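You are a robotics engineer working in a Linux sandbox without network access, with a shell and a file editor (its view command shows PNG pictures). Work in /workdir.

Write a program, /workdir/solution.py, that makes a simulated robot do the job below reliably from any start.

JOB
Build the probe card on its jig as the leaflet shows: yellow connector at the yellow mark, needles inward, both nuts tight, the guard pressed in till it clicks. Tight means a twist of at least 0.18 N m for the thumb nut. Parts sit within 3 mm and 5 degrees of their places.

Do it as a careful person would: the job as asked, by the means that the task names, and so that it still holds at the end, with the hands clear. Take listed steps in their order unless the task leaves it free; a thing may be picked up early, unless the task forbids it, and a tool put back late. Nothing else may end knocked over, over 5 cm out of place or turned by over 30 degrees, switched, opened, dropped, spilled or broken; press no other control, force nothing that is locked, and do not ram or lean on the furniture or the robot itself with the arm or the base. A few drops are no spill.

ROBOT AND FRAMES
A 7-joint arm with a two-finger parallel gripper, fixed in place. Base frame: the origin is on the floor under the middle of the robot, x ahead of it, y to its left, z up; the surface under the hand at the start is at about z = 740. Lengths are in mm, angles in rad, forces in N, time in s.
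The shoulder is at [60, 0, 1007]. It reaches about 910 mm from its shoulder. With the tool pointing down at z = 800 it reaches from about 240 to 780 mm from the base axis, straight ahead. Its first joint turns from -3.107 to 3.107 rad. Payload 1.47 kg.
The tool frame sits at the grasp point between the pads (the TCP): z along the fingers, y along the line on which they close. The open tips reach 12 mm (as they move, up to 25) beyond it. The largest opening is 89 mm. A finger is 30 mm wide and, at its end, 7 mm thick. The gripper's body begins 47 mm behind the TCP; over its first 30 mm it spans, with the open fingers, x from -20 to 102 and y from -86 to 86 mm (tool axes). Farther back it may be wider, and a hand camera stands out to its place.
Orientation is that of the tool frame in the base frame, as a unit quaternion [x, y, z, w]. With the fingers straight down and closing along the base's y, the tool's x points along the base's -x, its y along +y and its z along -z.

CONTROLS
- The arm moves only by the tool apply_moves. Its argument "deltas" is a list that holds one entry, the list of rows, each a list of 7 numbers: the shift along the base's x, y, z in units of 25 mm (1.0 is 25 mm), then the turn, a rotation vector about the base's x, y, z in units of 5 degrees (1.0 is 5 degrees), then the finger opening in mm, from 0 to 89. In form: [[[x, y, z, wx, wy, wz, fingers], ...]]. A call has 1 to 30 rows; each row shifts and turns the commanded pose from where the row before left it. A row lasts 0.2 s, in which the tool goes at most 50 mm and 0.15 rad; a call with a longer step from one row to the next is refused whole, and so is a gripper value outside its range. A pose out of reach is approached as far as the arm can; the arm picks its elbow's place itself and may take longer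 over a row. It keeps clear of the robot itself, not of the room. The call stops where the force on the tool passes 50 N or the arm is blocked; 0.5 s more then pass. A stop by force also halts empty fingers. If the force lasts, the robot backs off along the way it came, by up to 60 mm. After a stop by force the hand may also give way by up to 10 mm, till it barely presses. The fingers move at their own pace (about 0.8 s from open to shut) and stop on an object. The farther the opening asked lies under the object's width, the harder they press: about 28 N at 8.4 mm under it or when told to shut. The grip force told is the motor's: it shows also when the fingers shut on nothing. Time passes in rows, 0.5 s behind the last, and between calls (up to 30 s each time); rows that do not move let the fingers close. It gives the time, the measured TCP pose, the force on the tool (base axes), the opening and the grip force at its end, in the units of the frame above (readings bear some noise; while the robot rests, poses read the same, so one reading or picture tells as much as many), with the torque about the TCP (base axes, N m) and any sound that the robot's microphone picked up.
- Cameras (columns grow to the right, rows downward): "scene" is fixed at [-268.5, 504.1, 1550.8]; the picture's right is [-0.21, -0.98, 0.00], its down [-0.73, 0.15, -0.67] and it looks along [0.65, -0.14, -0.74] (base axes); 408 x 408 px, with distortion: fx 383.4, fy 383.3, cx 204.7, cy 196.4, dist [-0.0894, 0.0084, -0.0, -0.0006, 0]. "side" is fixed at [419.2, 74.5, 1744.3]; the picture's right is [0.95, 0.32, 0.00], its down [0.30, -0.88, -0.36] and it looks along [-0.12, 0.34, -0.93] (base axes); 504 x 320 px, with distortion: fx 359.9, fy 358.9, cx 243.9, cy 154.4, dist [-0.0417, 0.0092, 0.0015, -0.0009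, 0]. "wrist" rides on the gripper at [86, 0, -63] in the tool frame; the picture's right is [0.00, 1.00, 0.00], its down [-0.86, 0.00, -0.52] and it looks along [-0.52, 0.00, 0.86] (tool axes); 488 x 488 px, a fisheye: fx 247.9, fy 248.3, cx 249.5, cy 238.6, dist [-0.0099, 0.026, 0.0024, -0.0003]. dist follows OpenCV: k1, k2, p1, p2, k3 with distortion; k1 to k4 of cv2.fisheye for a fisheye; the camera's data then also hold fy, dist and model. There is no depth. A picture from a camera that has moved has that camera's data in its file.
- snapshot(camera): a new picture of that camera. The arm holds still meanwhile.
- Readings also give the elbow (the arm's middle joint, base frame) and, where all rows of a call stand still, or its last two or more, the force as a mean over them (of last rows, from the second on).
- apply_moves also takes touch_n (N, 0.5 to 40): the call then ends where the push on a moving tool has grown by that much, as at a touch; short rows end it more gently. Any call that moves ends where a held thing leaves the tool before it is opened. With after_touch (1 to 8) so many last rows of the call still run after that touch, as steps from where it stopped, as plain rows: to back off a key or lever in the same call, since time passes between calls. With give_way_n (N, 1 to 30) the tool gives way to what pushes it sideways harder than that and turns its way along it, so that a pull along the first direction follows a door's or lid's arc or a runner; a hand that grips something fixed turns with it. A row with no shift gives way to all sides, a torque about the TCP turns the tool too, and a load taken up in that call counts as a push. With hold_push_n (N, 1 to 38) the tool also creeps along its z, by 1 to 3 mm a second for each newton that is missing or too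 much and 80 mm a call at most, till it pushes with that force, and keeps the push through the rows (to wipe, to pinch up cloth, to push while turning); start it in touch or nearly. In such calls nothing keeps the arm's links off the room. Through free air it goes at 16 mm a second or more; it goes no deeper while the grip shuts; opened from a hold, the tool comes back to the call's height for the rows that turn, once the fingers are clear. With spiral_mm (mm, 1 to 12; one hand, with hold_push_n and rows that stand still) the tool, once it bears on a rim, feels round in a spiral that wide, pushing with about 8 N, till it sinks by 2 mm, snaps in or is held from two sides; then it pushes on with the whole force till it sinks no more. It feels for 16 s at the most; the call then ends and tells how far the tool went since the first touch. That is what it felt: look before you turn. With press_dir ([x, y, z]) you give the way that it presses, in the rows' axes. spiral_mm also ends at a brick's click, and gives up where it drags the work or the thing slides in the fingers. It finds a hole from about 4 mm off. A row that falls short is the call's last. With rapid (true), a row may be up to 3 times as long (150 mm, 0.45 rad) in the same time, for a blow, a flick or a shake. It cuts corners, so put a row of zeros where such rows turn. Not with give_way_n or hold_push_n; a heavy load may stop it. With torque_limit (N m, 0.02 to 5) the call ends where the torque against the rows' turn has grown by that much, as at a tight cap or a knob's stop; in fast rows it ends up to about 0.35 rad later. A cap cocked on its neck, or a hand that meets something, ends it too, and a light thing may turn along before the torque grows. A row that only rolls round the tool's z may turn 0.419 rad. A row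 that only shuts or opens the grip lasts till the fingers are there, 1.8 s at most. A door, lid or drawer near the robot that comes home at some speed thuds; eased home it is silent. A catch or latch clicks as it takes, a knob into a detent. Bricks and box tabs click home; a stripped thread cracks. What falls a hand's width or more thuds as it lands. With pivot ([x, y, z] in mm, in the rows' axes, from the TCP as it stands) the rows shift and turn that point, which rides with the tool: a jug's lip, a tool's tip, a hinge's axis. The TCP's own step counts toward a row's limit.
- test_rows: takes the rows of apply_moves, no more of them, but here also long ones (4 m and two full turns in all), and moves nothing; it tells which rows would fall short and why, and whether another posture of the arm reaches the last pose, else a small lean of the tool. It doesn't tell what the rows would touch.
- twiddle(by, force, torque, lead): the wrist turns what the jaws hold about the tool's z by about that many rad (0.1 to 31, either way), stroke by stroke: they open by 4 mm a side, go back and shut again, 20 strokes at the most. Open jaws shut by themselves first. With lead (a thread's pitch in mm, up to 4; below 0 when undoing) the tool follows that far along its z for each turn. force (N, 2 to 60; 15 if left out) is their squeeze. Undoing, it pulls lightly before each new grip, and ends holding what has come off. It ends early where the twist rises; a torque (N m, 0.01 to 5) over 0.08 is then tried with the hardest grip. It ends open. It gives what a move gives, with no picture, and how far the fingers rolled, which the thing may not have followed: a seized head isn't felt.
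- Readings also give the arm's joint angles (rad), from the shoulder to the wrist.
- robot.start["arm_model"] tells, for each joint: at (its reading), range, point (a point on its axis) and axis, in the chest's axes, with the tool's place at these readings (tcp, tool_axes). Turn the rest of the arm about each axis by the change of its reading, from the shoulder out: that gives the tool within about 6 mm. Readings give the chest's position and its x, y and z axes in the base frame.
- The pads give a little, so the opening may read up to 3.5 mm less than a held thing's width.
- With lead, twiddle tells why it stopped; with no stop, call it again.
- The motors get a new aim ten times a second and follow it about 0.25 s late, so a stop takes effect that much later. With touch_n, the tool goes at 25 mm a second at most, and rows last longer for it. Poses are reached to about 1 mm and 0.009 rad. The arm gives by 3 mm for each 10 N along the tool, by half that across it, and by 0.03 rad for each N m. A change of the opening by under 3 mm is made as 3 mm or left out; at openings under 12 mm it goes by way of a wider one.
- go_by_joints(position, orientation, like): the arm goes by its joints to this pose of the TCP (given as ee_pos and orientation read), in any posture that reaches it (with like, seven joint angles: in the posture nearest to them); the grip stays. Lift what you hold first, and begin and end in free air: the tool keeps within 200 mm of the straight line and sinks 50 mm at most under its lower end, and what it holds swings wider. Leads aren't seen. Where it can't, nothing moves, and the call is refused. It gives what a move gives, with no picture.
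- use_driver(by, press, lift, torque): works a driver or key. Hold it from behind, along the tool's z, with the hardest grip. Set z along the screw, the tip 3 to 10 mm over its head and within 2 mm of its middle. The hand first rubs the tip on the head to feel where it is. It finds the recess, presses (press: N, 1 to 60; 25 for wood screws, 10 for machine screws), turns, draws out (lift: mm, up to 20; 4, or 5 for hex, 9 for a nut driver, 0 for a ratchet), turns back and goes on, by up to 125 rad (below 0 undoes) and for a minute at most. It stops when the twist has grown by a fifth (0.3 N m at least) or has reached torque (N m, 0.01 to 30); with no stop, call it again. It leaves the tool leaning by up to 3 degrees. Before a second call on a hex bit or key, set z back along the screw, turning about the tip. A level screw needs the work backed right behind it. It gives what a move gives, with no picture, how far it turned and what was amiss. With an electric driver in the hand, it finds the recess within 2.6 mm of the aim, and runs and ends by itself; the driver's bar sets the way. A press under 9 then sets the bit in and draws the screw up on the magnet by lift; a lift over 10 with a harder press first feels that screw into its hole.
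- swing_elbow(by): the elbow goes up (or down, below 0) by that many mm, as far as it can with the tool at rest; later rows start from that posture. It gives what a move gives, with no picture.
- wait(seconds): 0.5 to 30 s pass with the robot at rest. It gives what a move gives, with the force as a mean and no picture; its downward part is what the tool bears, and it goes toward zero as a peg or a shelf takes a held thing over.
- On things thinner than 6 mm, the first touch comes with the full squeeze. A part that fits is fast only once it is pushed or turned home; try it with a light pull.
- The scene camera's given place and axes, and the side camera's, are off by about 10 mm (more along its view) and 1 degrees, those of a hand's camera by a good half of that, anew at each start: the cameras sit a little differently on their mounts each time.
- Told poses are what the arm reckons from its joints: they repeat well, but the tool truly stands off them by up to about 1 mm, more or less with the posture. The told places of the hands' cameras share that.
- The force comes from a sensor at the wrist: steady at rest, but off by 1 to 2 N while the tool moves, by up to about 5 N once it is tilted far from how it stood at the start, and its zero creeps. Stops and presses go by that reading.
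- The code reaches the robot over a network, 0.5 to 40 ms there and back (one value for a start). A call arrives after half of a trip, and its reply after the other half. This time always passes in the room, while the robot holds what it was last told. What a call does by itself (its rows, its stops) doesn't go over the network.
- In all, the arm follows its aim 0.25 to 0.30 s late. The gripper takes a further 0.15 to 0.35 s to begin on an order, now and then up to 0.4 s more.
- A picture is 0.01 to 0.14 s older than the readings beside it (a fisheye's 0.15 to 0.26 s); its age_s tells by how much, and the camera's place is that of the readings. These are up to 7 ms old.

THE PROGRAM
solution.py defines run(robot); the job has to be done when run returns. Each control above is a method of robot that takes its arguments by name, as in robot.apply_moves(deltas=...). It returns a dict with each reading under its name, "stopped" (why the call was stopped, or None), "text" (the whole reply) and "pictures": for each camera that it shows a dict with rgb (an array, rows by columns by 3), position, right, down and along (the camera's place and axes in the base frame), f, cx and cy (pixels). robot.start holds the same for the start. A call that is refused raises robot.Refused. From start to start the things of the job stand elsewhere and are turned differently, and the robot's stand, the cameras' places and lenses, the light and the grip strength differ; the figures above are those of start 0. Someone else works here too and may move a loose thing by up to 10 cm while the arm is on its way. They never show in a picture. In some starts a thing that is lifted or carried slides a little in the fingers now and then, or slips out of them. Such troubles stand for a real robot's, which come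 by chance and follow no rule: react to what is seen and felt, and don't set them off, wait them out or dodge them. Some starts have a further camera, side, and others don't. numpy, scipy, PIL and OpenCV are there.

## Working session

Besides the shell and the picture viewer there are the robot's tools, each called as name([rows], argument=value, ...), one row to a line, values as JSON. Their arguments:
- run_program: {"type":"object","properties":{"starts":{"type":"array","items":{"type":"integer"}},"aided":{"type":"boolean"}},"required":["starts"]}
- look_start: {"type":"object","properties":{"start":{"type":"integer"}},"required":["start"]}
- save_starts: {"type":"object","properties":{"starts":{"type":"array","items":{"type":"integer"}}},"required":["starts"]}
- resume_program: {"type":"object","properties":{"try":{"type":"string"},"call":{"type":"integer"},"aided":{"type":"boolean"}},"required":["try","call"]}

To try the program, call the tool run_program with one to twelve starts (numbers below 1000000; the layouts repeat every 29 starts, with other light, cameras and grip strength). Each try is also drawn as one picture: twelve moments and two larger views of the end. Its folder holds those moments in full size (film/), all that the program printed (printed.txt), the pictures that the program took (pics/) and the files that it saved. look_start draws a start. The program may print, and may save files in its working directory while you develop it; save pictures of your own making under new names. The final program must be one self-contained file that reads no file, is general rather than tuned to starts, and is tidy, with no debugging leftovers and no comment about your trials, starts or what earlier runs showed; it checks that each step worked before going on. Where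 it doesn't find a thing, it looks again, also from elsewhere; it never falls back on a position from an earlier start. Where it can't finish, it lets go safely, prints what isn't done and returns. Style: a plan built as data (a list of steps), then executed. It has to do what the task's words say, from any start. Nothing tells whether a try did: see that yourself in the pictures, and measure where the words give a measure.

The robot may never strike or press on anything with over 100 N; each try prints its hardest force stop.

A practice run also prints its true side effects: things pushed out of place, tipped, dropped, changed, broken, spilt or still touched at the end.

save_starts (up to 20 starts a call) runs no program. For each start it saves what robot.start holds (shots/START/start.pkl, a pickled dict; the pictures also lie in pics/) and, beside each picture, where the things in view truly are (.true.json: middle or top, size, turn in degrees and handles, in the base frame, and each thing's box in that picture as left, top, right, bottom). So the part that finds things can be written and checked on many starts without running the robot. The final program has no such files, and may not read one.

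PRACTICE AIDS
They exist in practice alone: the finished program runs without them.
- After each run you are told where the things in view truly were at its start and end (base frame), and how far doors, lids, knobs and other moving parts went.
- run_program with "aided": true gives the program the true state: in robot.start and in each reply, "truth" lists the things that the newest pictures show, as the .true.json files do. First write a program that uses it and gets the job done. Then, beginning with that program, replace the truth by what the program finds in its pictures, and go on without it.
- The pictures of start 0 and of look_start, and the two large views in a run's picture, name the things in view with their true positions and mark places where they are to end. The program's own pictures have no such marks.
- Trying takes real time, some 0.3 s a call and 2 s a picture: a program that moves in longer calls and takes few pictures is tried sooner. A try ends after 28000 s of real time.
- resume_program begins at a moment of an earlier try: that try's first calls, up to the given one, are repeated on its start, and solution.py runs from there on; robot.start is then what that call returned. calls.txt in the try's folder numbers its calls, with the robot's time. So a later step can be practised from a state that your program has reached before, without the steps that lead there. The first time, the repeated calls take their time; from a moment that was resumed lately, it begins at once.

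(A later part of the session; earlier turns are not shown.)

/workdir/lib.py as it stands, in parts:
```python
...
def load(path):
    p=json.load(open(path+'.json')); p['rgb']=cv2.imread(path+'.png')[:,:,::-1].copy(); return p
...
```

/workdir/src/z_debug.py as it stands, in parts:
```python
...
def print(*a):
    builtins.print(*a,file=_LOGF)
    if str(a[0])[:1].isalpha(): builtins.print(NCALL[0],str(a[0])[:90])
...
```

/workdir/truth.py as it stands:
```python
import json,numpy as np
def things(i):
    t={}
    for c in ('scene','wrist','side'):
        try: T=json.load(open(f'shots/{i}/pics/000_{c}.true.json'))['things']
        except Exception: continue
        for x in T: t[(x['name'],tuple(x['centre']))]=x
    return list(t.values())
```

```bash
cd /workdir && head -c 29000 src/d_job.py
```

```text
# ---------------------------------------------------------------- the plan

SPARE = 11.0        # how much wider than a part the fingers open for it


@dataclass(eq=False)
class Rest:
    """A way in which a fallen part lies, and the turn about the y axis that takes it toward upright."""
    pose: np.ndarray
    width: float
    tips: tuple         # x and z of the finger tips, from the part's middle
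    take: float = 25    # the tool's pitch as it takes the part
    leave: float = -65  # and as it sets it down


@dataclass(eq=False)
class Hold:
    """The ways to hold a kind of part."""
    grips: list         # pairs of a cost and a tool pose in the upright part's frame
    width: float        # what the fingers read when they hold it
    slack: tuple        # how far it may sit off its expected place in the fingers
    rests: tuple = ()


def grips(spots, lowest, pitches):
    """Grips at the spots (cost, x, y, heading) that keep the tips above `lowest`."""
    return [(cost + abs(pitch) / 10,
             tool(x, y, lowest + 15 * abs(np.sin(np.radians(pitch))), heading, pitch) @ pose(z=-finger_length(0)))
            for cost, x, y, heading in spots for pitch in pitches]


SNUG, LOOSE = (0.8, 3, 0.4, 0.3), (2, 3, 2, 2)
ALL_ROUND = [(0, 0, 0, heading) for heading in range(0, 360, 15)]
PROBE_HOLD = Hold(grips([(0, 0, 0, 0), (0, 0, 0, 180)], 7.5, (0, -6, 6, -12, 12)), 10, SNUG, (
    Rest(pose(roll=90), 18, (0, 3)),
    Rest(pose(roll=-90), 18, (0, 3)),
    Rest(pose(roll=180), 10, (0, 0)),
    Rest(pose(yaw=180, pitch=90), 10, (-6.5, -3))))
HOLDS = {
    BOARD: Hold(grips([(abs(skew) / 15, x, 0, side + skew) for x in (-80, 80) for side in (90, -90)
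                       for skew in range(-45, 46, 15)], 5, (0, -6, -12, -18, -24, 6, 12)), 14.5, LOOSE),
    RING: Hold(grips([(0, *apply(pose(yaw=half + angle), (40.8, 0, 0))[:2], half + angle + side)
                      for half in (0, 180) for angle in range(45, 136, 15) for side in (90, -90)],
                     1.5, (0, -6, -12, -18, -24, 6, 12)), 22.5, LOOSE),
    GUARD: Hold(grips(ALL_ROUND, 14, (0,)), 17, SNUG, (
        Rest(pose(pitch=-153), 74, (0, -7.5)),
        Rest(pose(pitch=180), 74, (0, -7.5)))),
    NUT: Hold(grips(ALL_ROUND, 5.5, (0,)), 25.5, SNUG, (
        Rest(pose(pitch=180), 25.5, (-8.5, 9.7), take=-65, leave=25),
        Rest(pose(pitch=90), 25.5, (-3.5, 2.5), take=-65, leave=25),
        Rest(pose(pitch=-90), 25.5, (-4, -5)),
        Rest(pose(pitch=-43), 25.5, (-5, -3), take=10, leave=-33))),
    RED_PROBE: PROBE_HOLD,
    WHITE_PROBE: PROBE_HOLD,
}


@dataclass(eq=False)
class Step:
    title: str
    kind: Kind
    base: Kind          # the part in whose frame the seat is given
    seat: np.ndarray
    entry: float        # the height over the seat at which the part meets its guides
    push: float         # the most that is needed to slide it down them
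    finish: str = "let_go"
    stop: float = 0.0   # the height over the seat at which it stops before it is finished


PLAN = [
    Step("board onto the studs", BOARD, JIG, pose(z=14), entry=38.3, push=10),
    *[Step(f"red probe {n}", RED_PROBE, BOARD, at, entry=5, push=4) for n, at in enumerate(RED_POCKETS, 1)],
    *[Step(f"white probe {n}", WHITE_PROBE, BOARD, at, entry=5, push=4) for n, at in enumerate(WHITE_POCKETS, 1)],
    Step("clamp ring onto the studs", RING, BOARD, pose(z=21), entry=17.3, push=8),
    *[Step(f"thumb nut {n}", NUT, BOARD, at @ pose(z=29.2), entry=9.1, push=6, finish="tighten", stop=6.1)
      for n, at in enumerate(STUDS, 1)],
    Step("guard into the ring", GUARD, RING, pose(z=2.3), entry=6.5, push=5, finish="press", stop=0.9),
]
ATTEMPTS = 7


# ---------------------------------------------------------------- doing it

class Job:
    def __init__(self, robot):
        self.robot, self.arm = robot, Arm(robot)
        self.fixed = []         # the jig, the leaflet and the parts fitted so far
        self.loose = []         # the parts that are known to lie ready
        self.unseen = []        # the parts that have to be looked for, each where it was last
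        self.held = None        # the part in the fingers, posed in the tool frame
        self.taken_at = None    # the tool pose in which it was picked up
        self.spots = []         # places on the mat

    def placed(self, kind):
        return next(thing for thing in self.fixed if thing.kind is kind)

    def seat_of(self, step):
        return self.placed(step.base).pose @ step.seat

    def besides(self, thing=None):
        return [other for other in self.fixed + self.loose if other is not thing]

    def obstacles(self, thing=None):
        return np.concatenate([other.points for other in self.besides(thing)])

    def carried(self):
        return Thing(self.held.kind, self.arm.pose @ self.held.pose)

    def over_jig(self, x, y, height, angle):
        return twisted(apply(self.placed(JIG).pose, (x, y, height)), angle)

    # ------------------------------------------------------------ finding things

    def likely_jigs(self):
        """Yields what looks like the jig from where the arm stands, then from places round it."""
        view = View(self.robot.start["pictures"]["wrist"], self.arm.mount, [Thing(hand(89), self.arm.pose)])
        first = azimuth(self.arm.pose)
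        for swing in (0, -35, 35, -70, 70, -15, 15, None):
            for place in view.patches(JIG, 14):
                jig = search(view, JIG, pose(*place[:2], TABLE), (), NEAR_TABLE)
                x, y, z = jig.pose[:3, 3]
                if jig.support > 0.8 and abs(z - TABLE) < 25 and norm((x, y) - SHOULDER[:2]) < 780:
                    yield Thing(JIG, pose(x, y, TABLE, bearing(jig.pose[:, 0])))
            if swing is not None:
                with suppress(self.robot.Refused):
                    self.arm.unfold(twisted(SHOULDER + apply(pose(yaw=first + swing), (480, 0, 0)), 100))
                self.arm.move(opening=20, rest=4)
                view = self.arm.look()

    def calibrate(self):
        """Finds the hand camera's true mount and the jig's exact place from views all round the jig."""
        jig, views, sightings = self.placed(JIG), [], []
        rough, marks = jig.pose, JIG.edges[::20, 0]
        self.arm.unfold(self.over_jig(0, -60, 220, 135))
        for x, y, height, angle in ((0, -60, 220, 135), (30, -10, 110, 135), (25, -10, 150, 45),
                                    (-25, -25, 110, -45), (-30, -10, 150, -135)):
            self.arm.travel(self.over_jig(x, y, height, angle), opening=20)
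            views.append(self.arm.look())
            seen = search(views[-1], JIG, jig.pose, (), NEAR_TABLE, turns=(-3, 0, 3))
            if seen.support < 0.75:
                if not sightings or len(views) - len(sightings) > 1:
                    raise Setback("the jig does not show where it was expected")
                continue
            shown = views[-1].shows(views[-1].project(apply(seen.pose, marks)))
            sightings.append((views[-1], marks[shown], views[-1].project(apply(seen.pose, marks[shown]))))

            def misfit(change):
                return np.concatenate([
                    view.project(apply(rough @ nudge(change[6:]), points), view.told @ nudge(change)) - pixels
                    for view, points, pixels in sightings]).ravel() / 2

            change = solve(misfit, np.zeros(12), (8, 8, 8, 0.7, 0.7, 0.7, 30, 30, 0.01, 0.03, 0.03, 5), 50)
            self.arm.mount, jig.pose = nudge(change), rough @ nudge(change[6:])
        for view in views:
            view.pose = view.told @ self.arm.mount
        return views

    def find_jig(self):
        for jig in self.likely_jigs():
            self.fixed = [jig]
            try:
                return self.calibrate()
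            except (Setback, self.robot.Refused):
                self.arm.move(at_least(self.arm.aim, TABLE + 220))
        raise Setback("the jig was not found")

    def find_leaflet(self, views):
        jig = self.placed(JIG)
        found = [search(view, LEAFLET, jig.pose @ pose(x, 190), [jig], (40, 0.2, 0.7, 10), range(-24, 25, 4))
                 for view in views for x in (-150, -50, 50)]
        leaflet = max(found, key=lambda thing: thing.support)
        if leaflet.support > 0.5:
            self.fixed.append(leaflet)

    def survey(self, angles):
        """Looks over the mat from three places, with the camera turned each of the given ways."""
        views = []
        for angle, way in zip(angles, (1, -1)):
            for x in (210, 0, -210):
                self.arm.travel(self.over_jig(way * x, -70, 180, angle), opening=20)
                views.append(self.arm.look())
        return views

    def take_stock(self, views, kinds):
        """Finds the unseen parts that stand on the mat; each has to show in two of the views."""
        to_jig = inv(self.placed(JIG).pose)
        for kind in kinds:
            wanted, known, found = [thing for thing in self.unseen if thing.kind is kind], self.besides(), []
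            hints = [(view, place) for view in views if wanted for place in view.patches(kind, len(wanted) + 3)]
            for view, place in sorted(hints, key=lambda hint: norm(hint[0].pose[:3, 3] - hint[1])):
                good = [thing for thing in found if thing.support > 0.75]
                if len(good) >= len(wanted) or hidden(place, view.pose[:3, 3], known + good):
                    continue
                thing = search(view, kind, pose(*place[:2], TABLE), known)
                if (thing.support > 0.5 and abs(apply(to_jig, thing.middle)[0]) < 420
                        and not hidden(thing.middle, thing.middle + (0, 0, 300), known)):
                    found.append(backed(views, thing, known, 2))
            for thing in sorted(found, key=lambda thing: -thing.support):
                if wanted and thing.support > 0.55 and all(apart(thing.pose, other.pose) > 25 for other in self.loose):
                    self.unseen.remove(wanted.pop())
                    self.loose.append(thing)

    def examine(self, kind, place):
        """Finds out from three close views how a part lies at the place."""
        others, points, views = self.besides(), self.obstacles(), []
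        above = np.r_[place[:2], max(TRAVEL, place[2] + 75)]
        for angle in (110, 0, -110):
            frames = [twisted(above, angle + swing) for swing in (0, 25, -25, 50, -50)]
            self.arm.travel(min(frames, key=lambda frame: round(self.strain(frame, 20, points), 0)), opening=20)
            views.append(self.arm.look())
        place = (strays(views, kind, others, place, 2 * kind.patch + 10) or [place])[0]
        found = []
        for lying in (pose(), *(rest.pose for rest in HOLDS[kind].rests)):
            start = Thing(kind, pose(*place) @ lying @ pose(*-kind.middle))
            for view in views:
                seen = search(view, kind, raised(start.pose, max(0, -start.elevation)), others)
                found.append(backed(views, fit(views, seen, others, ANY_WAY, (8, 5, 3, 2)), others, 3))
        return max(found, key=lambda thing: thing.support + 0.04 * (tilt(thing.pose) < 10))

    # ------------------------------------------------------------ picking up

    def strain(self, frame, opening, points):
        """The cost of a tool pose: near the arm's limits, or with the hand near other things."""
        reach = max(stretch(frame), stretch(at_least(frame, TRAVEL)))
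        if reach > FULL_STRETCH or abs(twist(frame)) > (172 if tilt(frame) > 135 else 30):
            return np.inf
        local = apply(inv(frame), points[norm(points - frame[:3, 3], axis=1) < 220])
        room = [solid.distance(apply(inv(solid.frame), local)).min(initial=99)
                for solid in (*hand(opening).solids[:-1], CAMERA_HOUSING)]
        crowding = max(0, 3 - min(room[:-1])) + max(0, 20 - room[-1]) / 5 + max(0, 4 - room[-1])
        return max(0, reach - FULL_STRETCH + 8) / 4 + (abs(twist(frame)) / 150) ** 8 + crowding

    def choose_grip(self, thing, seat):
        """The cheapest way to take the thing to the seat: cost, grip and the turn of the seat."""
        hold, points, options = HOLDS[thing.kind], self.obstacles(thing), []
        for cost, grip in hold.grips:
            cost += self.strain(thing.pose @ grip, hold.width + SPARE, points)
            if cost < np.inf:
                options += [(cost + self.strain(turned @ grip, hold.width + SPARE, points), grip, inv(seat) @ turned)
                            for turned in thing.kind.alike(seat, 30)]
        return min(options, key=lambda option: option[0], default=(np.inf, None, None))

    def grasp(self, thing, goal, width):
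        """Comes down over the loose thing and shuts the fingers on it."""
        arm = self.arm
        arm.move(raised(goal, 22))
        if arm.move(goal, step=5, touch_n=5) and arm.pose[2, 3] > goal[2, 3] + 2.5:
            raise Setback(f"the fingers met something over the {thing.kind.name}")
        self.loose.remove(thing)
        found = arm.grip(0)
        self.held, self.taken_at = Thing(thing.kind, inv(arm.pose) @ thing.pose), arm.pose
        if abs(found - width) > 3.5:
            self.let_go(width)
            raise Setback(f"the fingers closed to {found:.0f} mm on the {thing.kind.name}")

    def pick(self, step):
        """Takes a loose part for the step after a close look at it. Returns the turn of its seat."""
        arm, hold = self.arm, HOLDS[step.kind]
        plans = [(*self.choose_grip(thing, self.seat_of(step)), thing)
                 for thing in self.loose if thing.kind is step.kind and tilt(thing.pose) < 20]
        if not plans:
            raise Setback(f"no {step.kind.name} lies ready")
        cost, grip, turn, thing = min(plans, key=lambda plan: plan[0] - 10 * plan[3].support - plan[3].elevation)
        for _ in range(3):
            if cost == np.inf:
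                raise Setback(f"the {step.kind.name} cannot be reached")
            arm.travel(at_least(raised(thing.pose @ grip, 35), TRAVEL - 10), opening=hold.width + SPARE)
            seen = search(arm.look(), step.kind, thing.pose, self.fixed)
            if seen.support < CONFIRMED:
                self.loose.remove(thing)
                self.unseen.append(thing)
                raise Setback(f"the {step.kind.name} is not where it was seen")
            before, thing.pose = thing.pose, step.kind.turned_like(seen.pose, thing.pose)
            change = difference(before, thing.pose)
            if norm(change[:3]) < 8 and norm(change[3:]) < 12:
                break
            cost, grip, turn = self.choose_grip(thing, self.seat_of(step))
        self.grasp(thing, thing.pose @ grip, hold.width)
        return turn

    # ------------------------------------------------------------ putting in

    def carry(self, goal):
        """Takes the held part to the goal, as low as the things beneath allow. A large one is turned in the open."""
        arm, stops = self.arm, [self.arm.aim, goal]
        if self.held.kind.radius > 60 and abs(twist(goal) - twist(arm.aim)) > 20:
            x = np.clip(apply(inv(self.placed(JIG).pose), arm.pose[:3, 3])[0], -80, 80)
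            stops[1:1] = [self.over_jig(x, -110, 50, twist(frame)) for frame in stops]
        frames = [frame for pair in zip(stops, stops[1:]) for frame in route(*pair, 17)]

        def cells(points):
            return tuple(np.clip(points[:, :2] // 5 + 200, 0, 399).astype(int).T)

        relief, points = np.full((400, 400), TABLE + 18), self.obstacles()
        np.maximum.at(relief, cells(points), points[:, 2])
        relief = maximum_filter(relief, 5) + 10 + 0.1 * self.held.kind.radius
        load = np.r_[self.held.points, hand(arm.reply["width"]).edges[:, 0], CAMERA_HOUSING.edges(5)[:, 0]]
        needs = [frame[2, 3] + np.max(relief[cells(apply(frame, load))] - apply(frame, load)[:, 2])
                 for frame in frames]
        frames = [raised(frame, min(max(needs[:n + 2]), max(needs[max(n - 1, 0):])) - frame[2, 3])
                  for n, frame in enumerate(frames)]
        arm.follow(frames[0], *frames, frames[-1], goal, step=18)

    def seat_in(self, view, step, part):
        """Where the view shows the step's seat."""
        base = self.placed(step.base)
        seen = fit([view], base, [part, *self.besides(base)], IN_PLACE)
        return (seen if seen.support > 0.5 else base).pose @ step.seat

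    def sight(self, step):
        """Measures, in one picture, the seat and the part in the fingers, which may have slid down."""
        view, part = self.arm.look(), self.carried()
        fits = [fit([view], Thing(part.kind, raised(part.pose, -slide)), self.besides(), HOLDS[part.kind].slack,
                    (7, 4, 2.5, 1.5)) for slide in (0, 4, 8)]
        part = max(fits, key=lambda thing: thing.support + 0.05 * (thing is fits[0]))
        if part.support < 0.2 or not self.arm.holding:
            raise Setback(f"the {step.kind.name} does not show in the fingers")
        self.held.pose = inv(self.arm.pose) @ part.pose
        return self.seat_in(view, step, part)

    @staticmethod
    def sits(part, seat, above=0.0):
        error = difference(part.kind.turned_like(seat, part.pose), part.pose)
        return norm(error[:2]) < 2.2 and error[2] < above + 1.5 and norm(error[3:]) < 4

    def insert(self, step, turn):
        """Lines the held part up over its seat and lowers it in, feeling round for the way if it bears on a rim."""
        arm = self.arm
        if self.sits(self.carried(), self.seat_of(step), step.stop):
            return
        self.carry(raised(self.seat_of(step) @ turn @ inv(self.held.pose), step.entry + 7))
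        for _ in range(6):
            goal = self.sight(step) @ turn @ inv(self.held.pose)
            error, hover = difference(arm.pose, goal), raised(goal, step.entry + 5)
            if norm(error[:2]) > 2.5 or norm(error[3:]) > 1.5:
                arm.move(at_least(arm.aim, hover[2, 3]), hover, step=6, rest=3)
                continue
            arm.move(raised(goal, step.entry + 2.5), step=6)
            arm.move(raised(goal, -3), step=2, touch_n=step.push)
            arm.move(rest=2)
            if arm.pose[2, 3] > goal[2, 3] + step.stop + 0.8:
                arm.move(rest=3, hold_push_n=8, spiral_mm=2.5)
            if arm.pose[2, 3] < goal[2, 3] + step.stop + 2.2:
                return
            arm.move(at_least(arm.aim, hover[2, 3]), step=6, rest=3)
        raise Setback(f"the {step.kind.name} does not go into its place")

    def let_go(self, width=0.0):
        self.unseen.append(self.carried())
        self.held = None
        if self.arm.reply["finger_force"] > 5:
            self.arm.grip(max(width, self.arm.reply["width"]) + SPARE)

    def tighten(self):
        """Turns the held nut till the twist rises to well over what counts as tight."""
        for torque in (0.26,) * 6 + (0.21,) * 3:
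            reply = self.arm.note(self.robot.twiddle(by=30, force=15, torque=torque, lead=1.0))
            self.arm.opening = reply["width"]
            if "torque asked for" in (reply["stopped"] or ""):
                return self.let_go()
        raise Setback("the thumb nut does not get tight")

    def press(self):
        """Pushes the held part down, harder each time, till it is heard to click."""
        for push in (15, 22, 30, 36):
            self.arm.move(raised(self.arm.aim, -push), step=2, touch_n=push)
            self.arm.move(rest=2)
            if "snap" in self.arm.heard or "click" in self.arm.heard:
                return self.let_go()
        raise Setback(f"the {self.held.kind.name} does not click")

    def check(self, step):
        """Backs off and makes sure that the part just let go of sits in its place."""
        self.arm.travel(at_least(self.arm.aim, TRAVEL + (40 if step.kind.radius > 60 else 0)))
        view, part = self.arm.look(), self.unseen[-1]
        seat = self.seat_in(view, step, part)
        seen = fit([view], Thing(step.kind, step.kind.turned_like(seat, part.pose)), self.besides(), IN_PLACE)
        if seen.support < 0.5 or not self.sits(seen, seat):
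            seen = self.examine(step.kind, part.middle)
            if seen.support < 0.5 or not self.sits(seen, self.seat_of(step)):
                raise Setback(f"the {step.kind.name} is not seen in its place")
        self.unseen.remove(part)
        self.fixed.append(seen)

    # ------------------------------------------------------------ putting things right

    def set_down(self, goal):
        """Carries the held part toward the goal, lowers it till it bears and lets go of it."""
        with suppress(Setback):
            if self.arm.holding:
                self.carry(raised(goal, 10))
        if self.arm.holding:
            self.arm.move(raised(self.arm.aim, -80), step=3, touch_n=3)
        self.let_go()

    def withdraw(self, height):
        """Puts a part that is still in the fingers back where it was taken, and lifts the hand."""
        if self.held:
            self.set_down(self.taken_at)
        self.arm.travel(at_least(self.arm.aim, height))

    def ways_up(self, thing):
        """Yields, for a fallen part: a cost, a grip, its width, and the turn of the tool at which to let go.

        The part is either turned toward upright or, at a higher cost, only taken to where the hand has room.
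        """
        for rest in HOLDS[thing.kind].rests:
            back, depth = pose(z=-finger_length(rest.width)), min(rest.tips[1], -2.5)
            for frame in thing.kind.alike(thing.pose, 5):
                frame = frame @ inv(rest.pose)
                level = pose(*thing.middle, bearing(frame[:, 0]))
                if tilt(frame) < 8 and thing.elevation < 2.5:
                    tips = tool(rest.tips[0], 0, rest.tips[1] - thing.elevation, 0, rest.take)
                    yield tilt(frame), level @ tips @ back, rest.width, pose(pitch=-rest.leave)
                for heading, turn in ((0, 0), (180, 100)) if tilt(frame) < 60 else ():
                    yield tilt(frame) + 6, level @ tool(0, 0, depth, heading) @ back, rest.width, pose(yaw=turn)

    def turn_over(self, thing):
        """Lifts a fallen part in the best of these ways and sets it down in the open."""
        points = self.obstacles(thing)
        ways = [(cost + self.strain(grip, width + SPARE, points), grip, width, turn)
                for cost, grip, width, turn in self.ways_up(thing)]
        cost, grip, width, turn = min(ways, key=lambda way: way[0], default=(np.inf, None, 0, None))
        if cost == np.inf:
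            raise Setback(f"the fallen {thing.kind.name} cannot be taken")
        self.arm.travel(at_least(raised(grip, 35), TRAVEL), opening=width + SPARE)
        self.grasp(thing, grip, width)

        def resting(spot):
            frame = twisted(spot, 0) @ turn
            frame = pose(*spot - apply(frame, self.held.middle)) @ frame
            return raised(frame, -Thing(thing.kind, frame @ self.held.pose).elevation)

        def drawback(spot):
            room, reach = norm(points[:, :2] - spot[:2], axis=1).min(), norm(spot[:2] - SHOULDER[:2])
            return max(0, 130 - room) / 10 + abs(reach - 500) / 40 + self.strain(resting(spot), width + SPARE, points)

        self.set_down(resting(min(self.spots, key=drawback)))

    def retrieve(self, missing, views):
        """Looks for an unseen part and stands it up if it has fallen over."""
        kind = missing.kind
        for place in strays(views, kind, self.besides(), missing.middle, 400):
            for _ in range(5):
                thing = self.examine(kind, place)
                if thing.support < 0.55 or any(norm(thing.middle - other.middle) < 8
                                               for other in self.besides() if other.kind is kind):
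                    break
                self.unseen.remove(missing)
                self.loose.append(thing)
                if tilt(thing.pose) < 20:
                    return
                self.turn_over(thing)
                missing = self.unseen[-1]
                place = missing.middle

    def recover(self, attempt):
        """Empties the hand, looks over the mat afresh and retrieves the parts that do not lie ready."""
        self.withdraw(TRAVEL)
        views = self.survey(((60, -60), (100, -20), (20, -100))[attempt % 3])
        for thing in list(self.loose):
            if tilt(thing.pose) > 20 or backed(views, thing, self.besides(thing), 2).support < 0.45:
                self.loose.remove(thing)
                self.unseen.append(thing)
        self.take_stock(views, (BOARD, RING))
        for missing in list(self.unseen):
            self.retrieve(missing, views)

    # ------------------------------------------------------------ the whole

    def prepare(self):
        views = self.find_jig()
        self.find_leaflet(views[:1] + views[-1:])
        self.unseen = [Thing(step.kind, self.placed(JIG).pose @ pose(y=-100)) for step in PLAN]
        self.take_stock(self.survey((-60, 60)) + views, HOLDS)
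        self.spots = [(first.middle + second.middle) / 2
                      for n, first in enumerate(self.loose) for second in self.loose[n:]]

    def do(self, step):
        self.arm.heard = ""
        for attempt in range(ATTEMPTS):
            try:
                if attempt:
                    self.recover(attempt)
                self.insert(step, self.pick(step))
                getattr(self, step.finish)()
                return self.check(step)
            except (Setback, self.robot.Refused) as setback:
                print(f"{step.title}: {setback}")
        raise Setback(f"given up after {ATTEMPTS} attempts")


def run(robot):
    job, to_do = Job(robot), list(PLAN)
    try:
        job.prepare()
        while to_do:
            job.do(to_do[0])
            to_do.pop(0)
    except (Setback, robot.Refused) as setback:
        print(f"Stopped: {setback}. Not done: {', '.join(step.title for step in to_do)}.")
    with suppress(Setback, robot.Refused):
        job.withdraw(TABLE + 200)
```

```bash
cd /workdir && tail -c +29001 src/d_job.py
```

```text
(no output)
```

```bash
cd /workdir && cat ed.py rep.py ctx.py seg.py rec.sh off.py ov.py; ls runs | tail -20; ls tmp; cat tmp/stop.py tmp/nonut.py; nproc
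```

```text
def sub(f,old,new):
    f='/workdir/src/'+f; s=open(f).read(); assert s.count(old)==1,(s.count(old),old); open(f,'w').write(s.replace(old,new))
def between(f,a,b,new):
    f='/workdir/src/'+f; s=open(f).read(); assert s.count(a)==1,(s.count(a),a); i=s.index(a); j=s.index(b,i+1) if b else len(s); open(f,'w').write(s[:i]+new+s[j:])
# rep.py RUN : setbacks and odd fits
import sys,glob,re,numpy as np
for f in sorted(glob.glob(f'/workdir/runs/{sys.argv[1]}*/log.txt'),key=lambda f:(f.split('_')[0],int(re.search(r'start(\d+)',f)[1]))):
    print('#####',f.split('/')[-2]); last=''
    for l in open(f):
        l=l.rstrip()
        m=re.match(r'\s+(fit|search) pic(\d+) (.*) sup (\S+) at \[(.*?)\] d \[(.*?)\](?: TRUE \[(.*?)\](.*))?',l)
        c=re.match(r'\s+(#\d+)',l)
        if c: last=c[1]
        if m and m[3]!='jig':
            d=np.array(m[6].split(),float); t=np.array((m[7] or '0 0 0').split(),float); tilt=re.search(r"'tilt': (\d+)",m[8] or '')
            if (m[1]=='fit' and (abs(d[:3]).max()>2 or abs(d[3:]).max()>1.5)) or abs(t).max()>2.5 or float(m[4])<float(sys.argv[2] if len(sys.argv)>2 else .45) or (tilt and int(tilt[1])>1) or (m[1]=='search' and (abs(d[3])>20 or abs(d[:2]).max()>6)):
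                print(f'   {m[1]} pic{m[2]} {m[3]} {m[4]} z{float(m[5].split()[2]):.0f} d{np.round(d,1).tolist()} T{np.round(t,1).tolist()} tilt {tilt and tilt[1]}')
        elif re.match(r'[a-zA-Z]',l): print(last,l[:130])
        elif re.search(r'heard|out of reach',l) and 'snap' not in l: print('  ',last,l[l.rfind('{'):][:110])
# ctx.py RUNDIRPREFIX before after : context round each setback
import sys,glob,re
for f in sorted(glob.glob(f'/workdir/runs/{sys.argv[1]}*/log.txt')):
    L=open(f).read().split('\n'); b,a=int(sys.argv[2]),int(sys.argv[3]); keep=set()
    for i,l in enumerate(L):
        if re.match(r'[a-zA-Z]',l) and not l.startswith('END') and (len(sys.argv)<5 or re.search(sys.argv[4],l)): keep|=set(range(max(0,i-b),min(len(L),i+a+1)))
    print('#####',f)
    for i in sorted(keep):
        if i-1 not in keep: print('...')
        print(re.sub(r' q3,7 \S+','',L[i]).replace('stopped in row','STOP').replace("'foot_top_z'",'z')[:215])
# seg.py RUNDIRPREFIX from to
import sys,glob,re
f=glob.glob(f'/workdir/runs/{sys.argv[1]}/log.txt')[0]; n=0
for l in open(f):
    m=re.match(r'\s+#(\d+)',l)
    if m: n=int(m[1])
    if int(sys.argv[2])<=n<=int(sys.argv[3]) and not l.startswith('      ') and 'choose_grip' not in l:
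        l=re.sub(r' q3,7 \S+','',l.rstrip()) if len(sys.argv)<5 else l.rstrip()
        l=re.sub(r'stopped in row (\d+): (.{12}).*?(\{|$)',r'STOP\1 \2\3',l).replace("'foot_top_z'",'z').replace("'",'').replace('apply','a')
        print(re.sub(r' +',' ',l)[:190])
d=$(ls -d runs/* | tail -1); [ -n "$1" ] && d=runs/$1
grep -v "^    fit\|choose_grip\|^      " $d/log.txt | grep -E "^==|^[a-zA-Z]|examine|touch_n': [35]}|stopped|apply2 " | sed -e "s/q3,7 [^ ]*//; s/'//g; s/np.float64//g; s/array//; s/stopped in row/STOP/; s/the force on the tool changed.*//; s/  */ /g" | cut -c1-${2:-190}
from ov import *
def things_of(L): return [Thing(KINDS[n],p,u) for n,p,u in L]
def plainview(d,n,mount,width=20):
    p=dict(d['pics'][n]); p['rgb']=cv2.imdecode(p['jpg'],1); return View(p,mount,[Thing(hand(width),toolof(p))])
def fakejob(st):
    j=Job.__new__(Job); j.fixed=things_of(st['fixed']); j.loose=things_of(st['loose']); j.unseen=[]; return j
def truths(d,n):
    T=d['truth'].get(n); return (T['things'] if isinstance(T,dict) else T) or []
# ov.py RUN scale box(or -) pic...   overlays of logged fits
from dev import *
KINDS={k.name:k for k in (JIG,LEAFLET,*HOLDS)}
def loadrun(r): return pickle.load(open(glob.glob(f'/workdir/runs/{r}*/dbg.pkl')[0],'rb'))
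def viewof(d,n,e=None):
    p=dict(d['pics'][n]); p['rgb']=cv2.imdecode(p['jpg'],1); es=[x for x in d['log'] if x['n']==n]
    if es: v=View(p,np.eye(4),[Thing(hand(es[0]['width']),es[0]['tool'])]); v.pose=es[0]['cam']
    else: v=View(p,list(d['states'].values())[0]['mount'],[Thing(hand(20),toolof(p))])
    return v,es
if __name__=='__main__':
    d=loadrun(sys.argv[1]); sc=int(sys.argv[2]); box=None if sys.argv[3]=='-' else list(map(int,sys.argv[3].split(','))); ims=[]
    for n in sys.argv[4:]:
        raw=n.endswith('r'); n=int(n.rstrip('r')); v,es=viewof(d,n); last={e['kind']:e for e in es}
        things=[Thing(KINDS[k],e['after']) for k,e in last.items()]; oth=[Thing(KINDS[k],p) for k,p in (es[-1]['others'] if es else []) if not any(k==t.kind.name and apart(p,t.pose)<8 for t in things)]
        cover=v.cover; v2=v
        im=cv2.resize(v.picture['rgb'],None,fx=sc,fy=sc,interpolation=cv2.INTER_CUBIC)
        for t in ([] if raw else things):
            pts,_,_,_,found=v.measure(t,[o for o in things+oth if o is not t],1.5)
            for u,f in zip(v.project(apply(t.pose,pts)),found): cv2.circle(im,tuple(np.int32(((u+.5)*sc-.5)*16)),12 if sc<3 else 20,(0,255,255) if f else (255,0,255),-1,cv2.LINE_AA,4)
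        if box: im=im[box[1]*sc:box[3]*sc,box[0]*sc:box[2]*sc]
        im=np.ascontiguousarray(im[::-1,::-1]); cv2.putText(im,str(n),(4,16),0,.6,(255,255,0),2); ims.append(im)
    save('/workdir/tmp/a.png',tile(ims,min(len(ims),max(1,1960//ims[0].shape[1]))))
017_start7
017_start8
017_start9
018_start12
019_start7
020_start7
021_start4
022_start4
023_start16
023_start17
023_start18
023_start19
023_start20
023_start21
023_start22
023_start23
023_start24
023_start25
023_start27
023_start28
a.png
b.png
c.png
cal0.pkl
e1.py
e2.py
e3.py
exp1.py
g1.pkl
g2.pkl
g3.pkl
m.py
m2.py
nonut.py
o1
o1.py
o2
o2.out
o2.py
o3.py
s.png
s1.py
s2.py
src_017
stop.py
_do0=Job.do
_n=[0]
def _do1(s,step):
    s.recover(0); raise SystemExit
Job.do=_do1
Job.tighten=Job.let_go
for _s in PLAN:
    if _s.kind is NUT: _s.seat=_s.seat@pose(z=6.1); _s.entry-=6.1; _s.stop=0
2
```

```bash
cd /workdir && ls runs/023*; python3 - <<'E'
import pickle
s=pickle.load(open('shots/0/start.pkl','rb'))
print(s['arm_model'])
print([k for k in s])
E
cat j1.py | head -60
```

```text
runs/023_start16:
calls.txt
dbg.pkl
film
film.png
log.txt
pics
printed.txt
solution.py

runs/023_start17:
calls.txt
dbg.pkl
film
film.png
log.txt
pics
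printed.txt
solution.py

runs/023_start18:
calls.txt
dbg.pkl
film
film.png
log.txt
pics
printed.txt
solution.py

runs/023_start19:
calls.txt
dbg.pkl
film
film.png
log.txt
pics
printed.txt
solution.py

runs/023_start20:
calls.txt
dbg.pkl
film
film.png
log.txt
pics
printed.txt
solution.py

runs/023_start21:
calls.txt
dbg.pkl
film
film.png
log.txt
pics
printed.txt
solution.py

runs/023_start22:
calls.txt
dbg.pkl
film
film.png
log.txt
pics
printed.txt
solution.py

runs/023_start23:
calls.txt
dbg.pkl
film
film.png
log.txt
pics
printed.txt
solution.py

runs/023_start24:
calls.txt
dbg.pkl
film
film.png
log.txt
pics
printed.txt
solution.py

runs/023_start25:
calls.txt
dbg.pkl
film
film.png
log.txt
pics
printed.txt
solution.py

runs/023_start27:
calls.txt
dbg.pkl
film
film.png
log.txt
pics
printed.txt
solution.py

runs/023_start28:
calls.txt
dbg.pkl
film
film.png
log.txt
pics
printed.txt
solution.py
{'at': [1.0479, -0.55816, -0.44262, 2.35166, -0.23894, 1.31388, -2.41868], 'range': [[-3.05433, 3.05433], [-2.02458, 2.05949], [-3.05433, 3.05433], [-0.05236, 3.15905], [-3.05433, 3.05433], [-1.65806, 3.10669], [-3.05433, 3.05433]], 'point': [[60.0, 0.0, 0.0], [60.0, 0.0, 0.0], [-17.5, -134.5, 248.5], [22.1, -110.8, 273.7], [295.8, 108.6, 258.4], [295.8, 108.6, 258.4], [352.4, 158.9, 161.2]], 'axis': [[0.0, 0.0, 1.0], [-0.8664, 0.4994, 0.0], [-0.2645, -0.4589, 0.8482], [-0.6015, 0.766, 0.2268], [0.7216, 0.6428, -0.257], [-0.6655, 0.7464, -0.002], [-0.001, -0.0035, -1.0]], 'slides': [False, False, False, False, False, False, False], 'tcp': [352.3, 158.3, 11.4], 'tool_axes': [[-1.0, -0.0052, 0.001], [-0.0052, 1.0, -0.0035], [-0.001, -0.0035, -1.0]]}
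['stopped', 'text', 'time', 'ee_pos', 'orientation', 'force', 'ft_torque', 'width', 'finger_force', 'joint angles', 'elbow', 'chest position', 'chest axes', 'pictures', 'arm_model']
from lib import *
from truth import *
def top(p,c,z,half,res):
    n=int(2*half/res); g=(np.arange(n)-(n-1)/2)*res; U,V=np.meshgrid(g,g)
    P=np.stack([c[0]+U,c[1]+V,np.full_like(U,z)],-1); uv=project(p,P).astype(np.float32)
    uv[((P-p['position'])@np.array(p['along']))<0.45*np.linalg.norm(P-p['position'],axis=-1)]=-9
    return cv2.remap(p['rgb'].astype(np.float32),uv[...,0],uv[...,1],cv2.INTER_LINEAR),P
def findjig(p):
    res=4; im,P=top(p,(60,0),754,1000,res); L=np.log(im.mean(2)+12); Y=np.clip((np.minimum(im[...,0],im[...,1])-im[...,2])/(im.mean(2)+12),0,1)
    chip=L-cv2.blur(L,(15,15))
    g=np.arange(-37,38)*res; U,V=np.meshgrid(g,g); best=[]
    for a in range(0,360,6):
        c,s=np.cos(np.radians(a)),np.sin(np.radians(a)); x=c*U+s*V; y=-s*U+c*V
        d=np.maximum(np.abs(x)-100,np.abs(y-7)-80); T=(d<0)*1.+((np.abs(x)<10)&(np.abs(y)<10))*1.5; m=(d<18).astype(np.float32)
        T=(T-T[m>0].mean())*m; T/=np.linalg.norm(T); m/=m.sum(); f=lambda I,K:cv2.filter2D(I,-1,K.astype(np.float32))
        var=np.maximum(f(L*L,m)-f(L,m)**2,0)+.003; sc=f(L,T)/np.sqrt(var*(m>0).sum())
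        mk=((np.abs(x)<30)&(np.abs(y-84)<5))*1.; ins=(d<-12)*1.; sc=sc+np.minimum(f(Y,mk/mk.sum()-ins/ins.sum()),.2)+np.minimum(cv2.blur(chip,(3,3)),.4)*.5
        i=np.unravel_index(sc.argmax(),sc.shape); best.append((sc[i],*P[i][:2],a))
    return np.array(max(best))
if __name__=='__main__':
  for i in range(29):
    s=pickle.load(open(f'shots/{i}/start.pkl','rb'))['pictures']; r=[findjig(s[c]) for c in s]
    m=np.median(r,0); print(i,*r,'dist',int(np.hypot(m[1]-60,m[2])),'az',int(np.degrees(np.arctan2(m[2],m[1]-60))))
```

```bash
cd /workdir && head -60 runs/023_start16/log.txt | cut -c1-220; cat dev.py | head -40; cat truth.py
```

```text
  #1 go_by  p[2.5, 477.0, 1006.6] w88.8 F[0.1, -0.2, 0.1] q3,7 0.188,1.747,e1299  
  #2 apply4  p[2.5, 477.1, 1006.7] w19.9 F[0.4, -0.3, 0.0] q3,7 0.187,1.747,e1299  
  #4 go_by  p[286.0, 423.8, 1006.7] w19.9 F[0.1, -0.4, 0.0] q3,7 -0.063,1.747,e1299  
  #5 apply4  p[286.0, 423.8, 1006.7] w19.9 F[0.0, -0.1, -0.4] q3,7 -0.063,1.747,e1299  
  rough jig [510.89 496.52 740.   -45.01   0.     0.  ]
  #7 go_by  p[469.2, 453.8, 960.1] w19.9 F[0.0, -0.1, -0.1] q3,7 -0.073,2.337,e1239  
  #8 apply4  p[467.6, 454.8, 959.9] w19.9 F[0.0, -0.4, -0.2] q3,7 -0.073,2.337,e1240  
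    search pic9 jig sup 0.97 at [510.63 494.65 739.28 -45.     0.52   0.18] d [ 1.14 -1.51 -0.72  0.01  0.52  0.18] no truth
  #10 apply8  p[524.8, 464.8, 849.5] w19.9 F[-0.1, -0.2, -0.1] q3,7 -0.082,2.32,e1182  
    search pic11 jig sup 0.94 at [510.99 492.49 740.43 -44.98   0.43   0.05] d [ 0.97 -1.02  0.43  0.09  0.43  0.05] no truth
  #12 apply15  p[519.7, 469.1, 889.6] w19.9 F[-0.1, -0.2, -0.2] q3,7 0.197,0.857,e1189  
    search pic13 jig sup 0.96 at [511.41 495.87 739.47 -45.2    0.14   0.18] d [-0.47  3.   -0.53  0.09  0.14  0.18] no truth
  #14 apply15  p[474.5, 495.1, 850.0] w19.9 F[0.1, 0.1, 0.3] q3,7 0.52,-0.572,e1183  
    search pic15 jig sup 0.95 at [509.5  496.02 739.96 -45.25  -0.18   0.1 ] d [-0.19  0.38 -0.04 -0.03 -0.19  0.1 ] no truth
  #16 apply15  p[482.0, 510.0, 889.2] w19.9 F[-0.1, -0.3, 0.1] q3,7 0.764,-2.08,e1163  
    search pic17 jig sup 0.97 at [508.94 495.83 739.99 -45.4   -0.1   -0.08] d [-0.38 -0.31 -0.01 -0.05 -0.1  -0.08] no truth
  mount [ 2.06  4.55  1.16  0.04 -0.21  0.56] jig [509.3  495.83 740.   -45.14  -0.     0.  ]
  find_jig 50.8s [509.3  495.83 740.   -45.14  -0.     0.  ]
  find_leaflet 2.4s ('leaflet', np.float64(0.94), array([ 79.25, 196.64,   0.  ,  -6.94,  -0.01,   0.  ]))
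  #18 apply16  p[607.7, 297.6, 919.8] w19.9 F[0.1, 0.1, 0.2] q3,7 0.476,-0.883,e1219  
  #20 apply10  p[459.0, 447.0, 919.3] w19.9 F[0.0, 0.0, 0.3] q3,7 0.639,-0.833,e1233  
  #22 apply10  p[311.7, 595.2, 919.0] w19.9 F[-0.2, -0.3, 0.0] q3,7 0.679,-0.81,e1189  
  #24 apply18  p[311.4, 595.1, 920.0] w19.9 F[-0.2, -0.3, -0.2] q3,7 0.304,1.15,e1203  
  #26 apply10  p[459.8, 445.8, 919.5] w19.9 F[-0.4, -0.2, 0.1] q3,7 0.195,1.108,e1243  
  #28 apply10  p[608.8, 297.5, 919.1] w19.9 F[-0.1, -0.3, 0.2] q3,7 0.058,1.065,e1226  
  take_stock 14.8s 
      board 0.91 [383.44 709.84 740.04 140.41]
      clamp ring 0.95 [657.6  371.62 739.8   37.47]
      guard 0.97 [416.75 370.89 740.     1.94]
      thumb nut 0.93 [346.71 527.3  740.    -0.82]
      thumb nut 0.89 [426.06 257.72 740.     4.03]
      red probe 0.95 [245.66 530.49 739.99 -38.05]
      red probe 0.93 [299.01 599.59 739.99  53.91]
      red probe 0.93 [292.53 443.47 740.    34.11]
      red probe 0.89 [176.1  573.3  739.98 -70.45]
      white probe 0.96 [530.24 287.66 740.   139.3 ]
      white probe 0.95 [622.81 204.18 739.99 178.22]
      white probe 0.85 [510.23 224.26 740.    90.07]
      white probe 0.85 [ 700.09  280.72  739.99 -176.8 ]
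== board onto the studs after call 29 t=58.2
  choose_grip 0.1s (np.float64(inf), array([ -74.54,    5.46,   33.41, -135.  ,  -18.  , -180.  ]))
board onto the studs: the board cannot be reached
  #30 apply4  p[608.8, 297.6, 919.3] w19.9 F[-0.1, -0.1, 0.2] q3,7 0.058,1.065,e1226  
  #31 apply9  p[607.9, 298.1, 920.5] w19.9 F[-0.2, 0.3, 0.1] q3,7 -0.017,1.738,e1227  
  #33 apply10  p[459.6, 446.3, 920.2] w19.9 F[-0.1, 0.0, 0.0] q3,7 0.113,1.784,e1244  
  #35 apply11  p[311.3, 595.3, 919.7] w19.9 F[0.1, 0.2, 0.2] q3,7 0.223,1.819,e1204  
  #37 apply18  p[311.4, 594.5, 920.3] w19.9 F[-0.1, 0.3, 0.1] q3,7 0.564,-0.154,e1197  
  #39 apply10  p[459.7, 446.8, 920.1] w19.9 F[-0.2, -0.1, 0.0] q3,7 0.52,-0.178,e1237  
  #41 apply11  p[607.7, 297.4, 919.8] w19.9 F[0.0, 0.0, -0.1] q3,7 0.377,-0.229,e1222  
  take_stock 0.0s 
      board 0.91 [383.44 709.84 740.04 140.41]
      clamp ring 0.95 [657.6  371.62 739.8   37.47]
      guard 0.97 [416.75 370.89 740.     1.94]
      thumb nut 0.93 [346.71 527.3  740.    -0.82]
      thumb nut 0.89 [426.06 257.72 740.     4.03]
      red probe 0.95 [245.66 530.49 739.99 -38.05]
      red probe 0.93 [299.01 599.59 739.99  53.91]
      red probe 0.93 [292.53 443.47 740.    34.11]
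      red probe 0.89 [176.1  573.3  739.98 -70.45]
      white probe 0.96 [530.24 287.66 740.   139.3 ]
import glob,pickle,json,time,sys
exec(''.join(open(f).read() for f in sorted(glob.glob('/workdir/src/[a-y]_*.py'))))
np.set_printoptions(precision=2,suppress=True,linewidth=200)
from truth import things as true_things
def loadpic(path):
    p=json.load(open(path+'.json')); p['rgb']=cv2.imread(path+'.png')[:,:,::-1].copy(); return p
def toolof(p):
    M=np.eye(4); s,c=0.5165,0.8563; M[:3]=np.column_stack([[0,1,0],[-c,0,-s],[-s,0,c],[86,0,-63.6]])
    T=np.eye(4); T[:3]=np.column_stack([p[k] for k in('right','down','along','position')]); return T@inv(M)
def show(T): return np.r_[T[:3,3],Rotation.from_matrix(T[:3,:3]).as_euler('ZYX',degrees=True)]
def overlay(view,things,sc=2,box=None,others=None,reach=1.5):
    im=cv2.resize(view.picture['rgb'],None,fx=sc,fy=sc,interpolation=cv2.INTER_CUBIC)
    def dot(u,col): cv2.circle(im,tuple(np.int32(((np.clip(u,-999,999)+.5)*sc-.5)*16)),12,col,-1,cv2.LINE_AA,4)
    for h in view.cover:
        for u in view.project(h.points): dot(u,(0,120,255))
    for t in things:
        pts,_,_,_,found=view.measure(t,[o for o in (things if others is None else others) if o is not t],reach)
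        for u,f in zip(view.project(apply(t.pose,pts)),found): dot(u,(0,255,255) if f else (255,0,255))
    if box is not None: im=im[box[1]*sc:box[3]*sc,box[0]*sc:box[2]*sc]
    return np.ascontiguousarray(im[::-1,::-1])
def save(name,rgb): cv2.imwrite(name,np.ascontiguousarray(rgb[:,:,::-1]))
def tile(ims,cols):
    h=max(i.shape[0] for i in ims); w=max(i.shape[1] for i in ims)
    ims=[np.pad(i,((0,h-i.shape[0]),(0,w-i.shape[1]),(0,0))) for i in ims]
    while len(ims)%cols: ims.append(ims[0]*0)
    return np.vstack([np.hstack(ims[i:i+cols]) for i in range(0,len(ims),cols)])
import json,numpy as np
def things(i):
    t={}
    for c in ('scene','wrist','side'):
        try: T=json.load(open(f'shots/{i}/pics/000_{c}.true.json'))['things']
        except Exception: continue
        for x in T: t[(x['name'],tuple(x['centre']))]=x
    return list(t.values())
```

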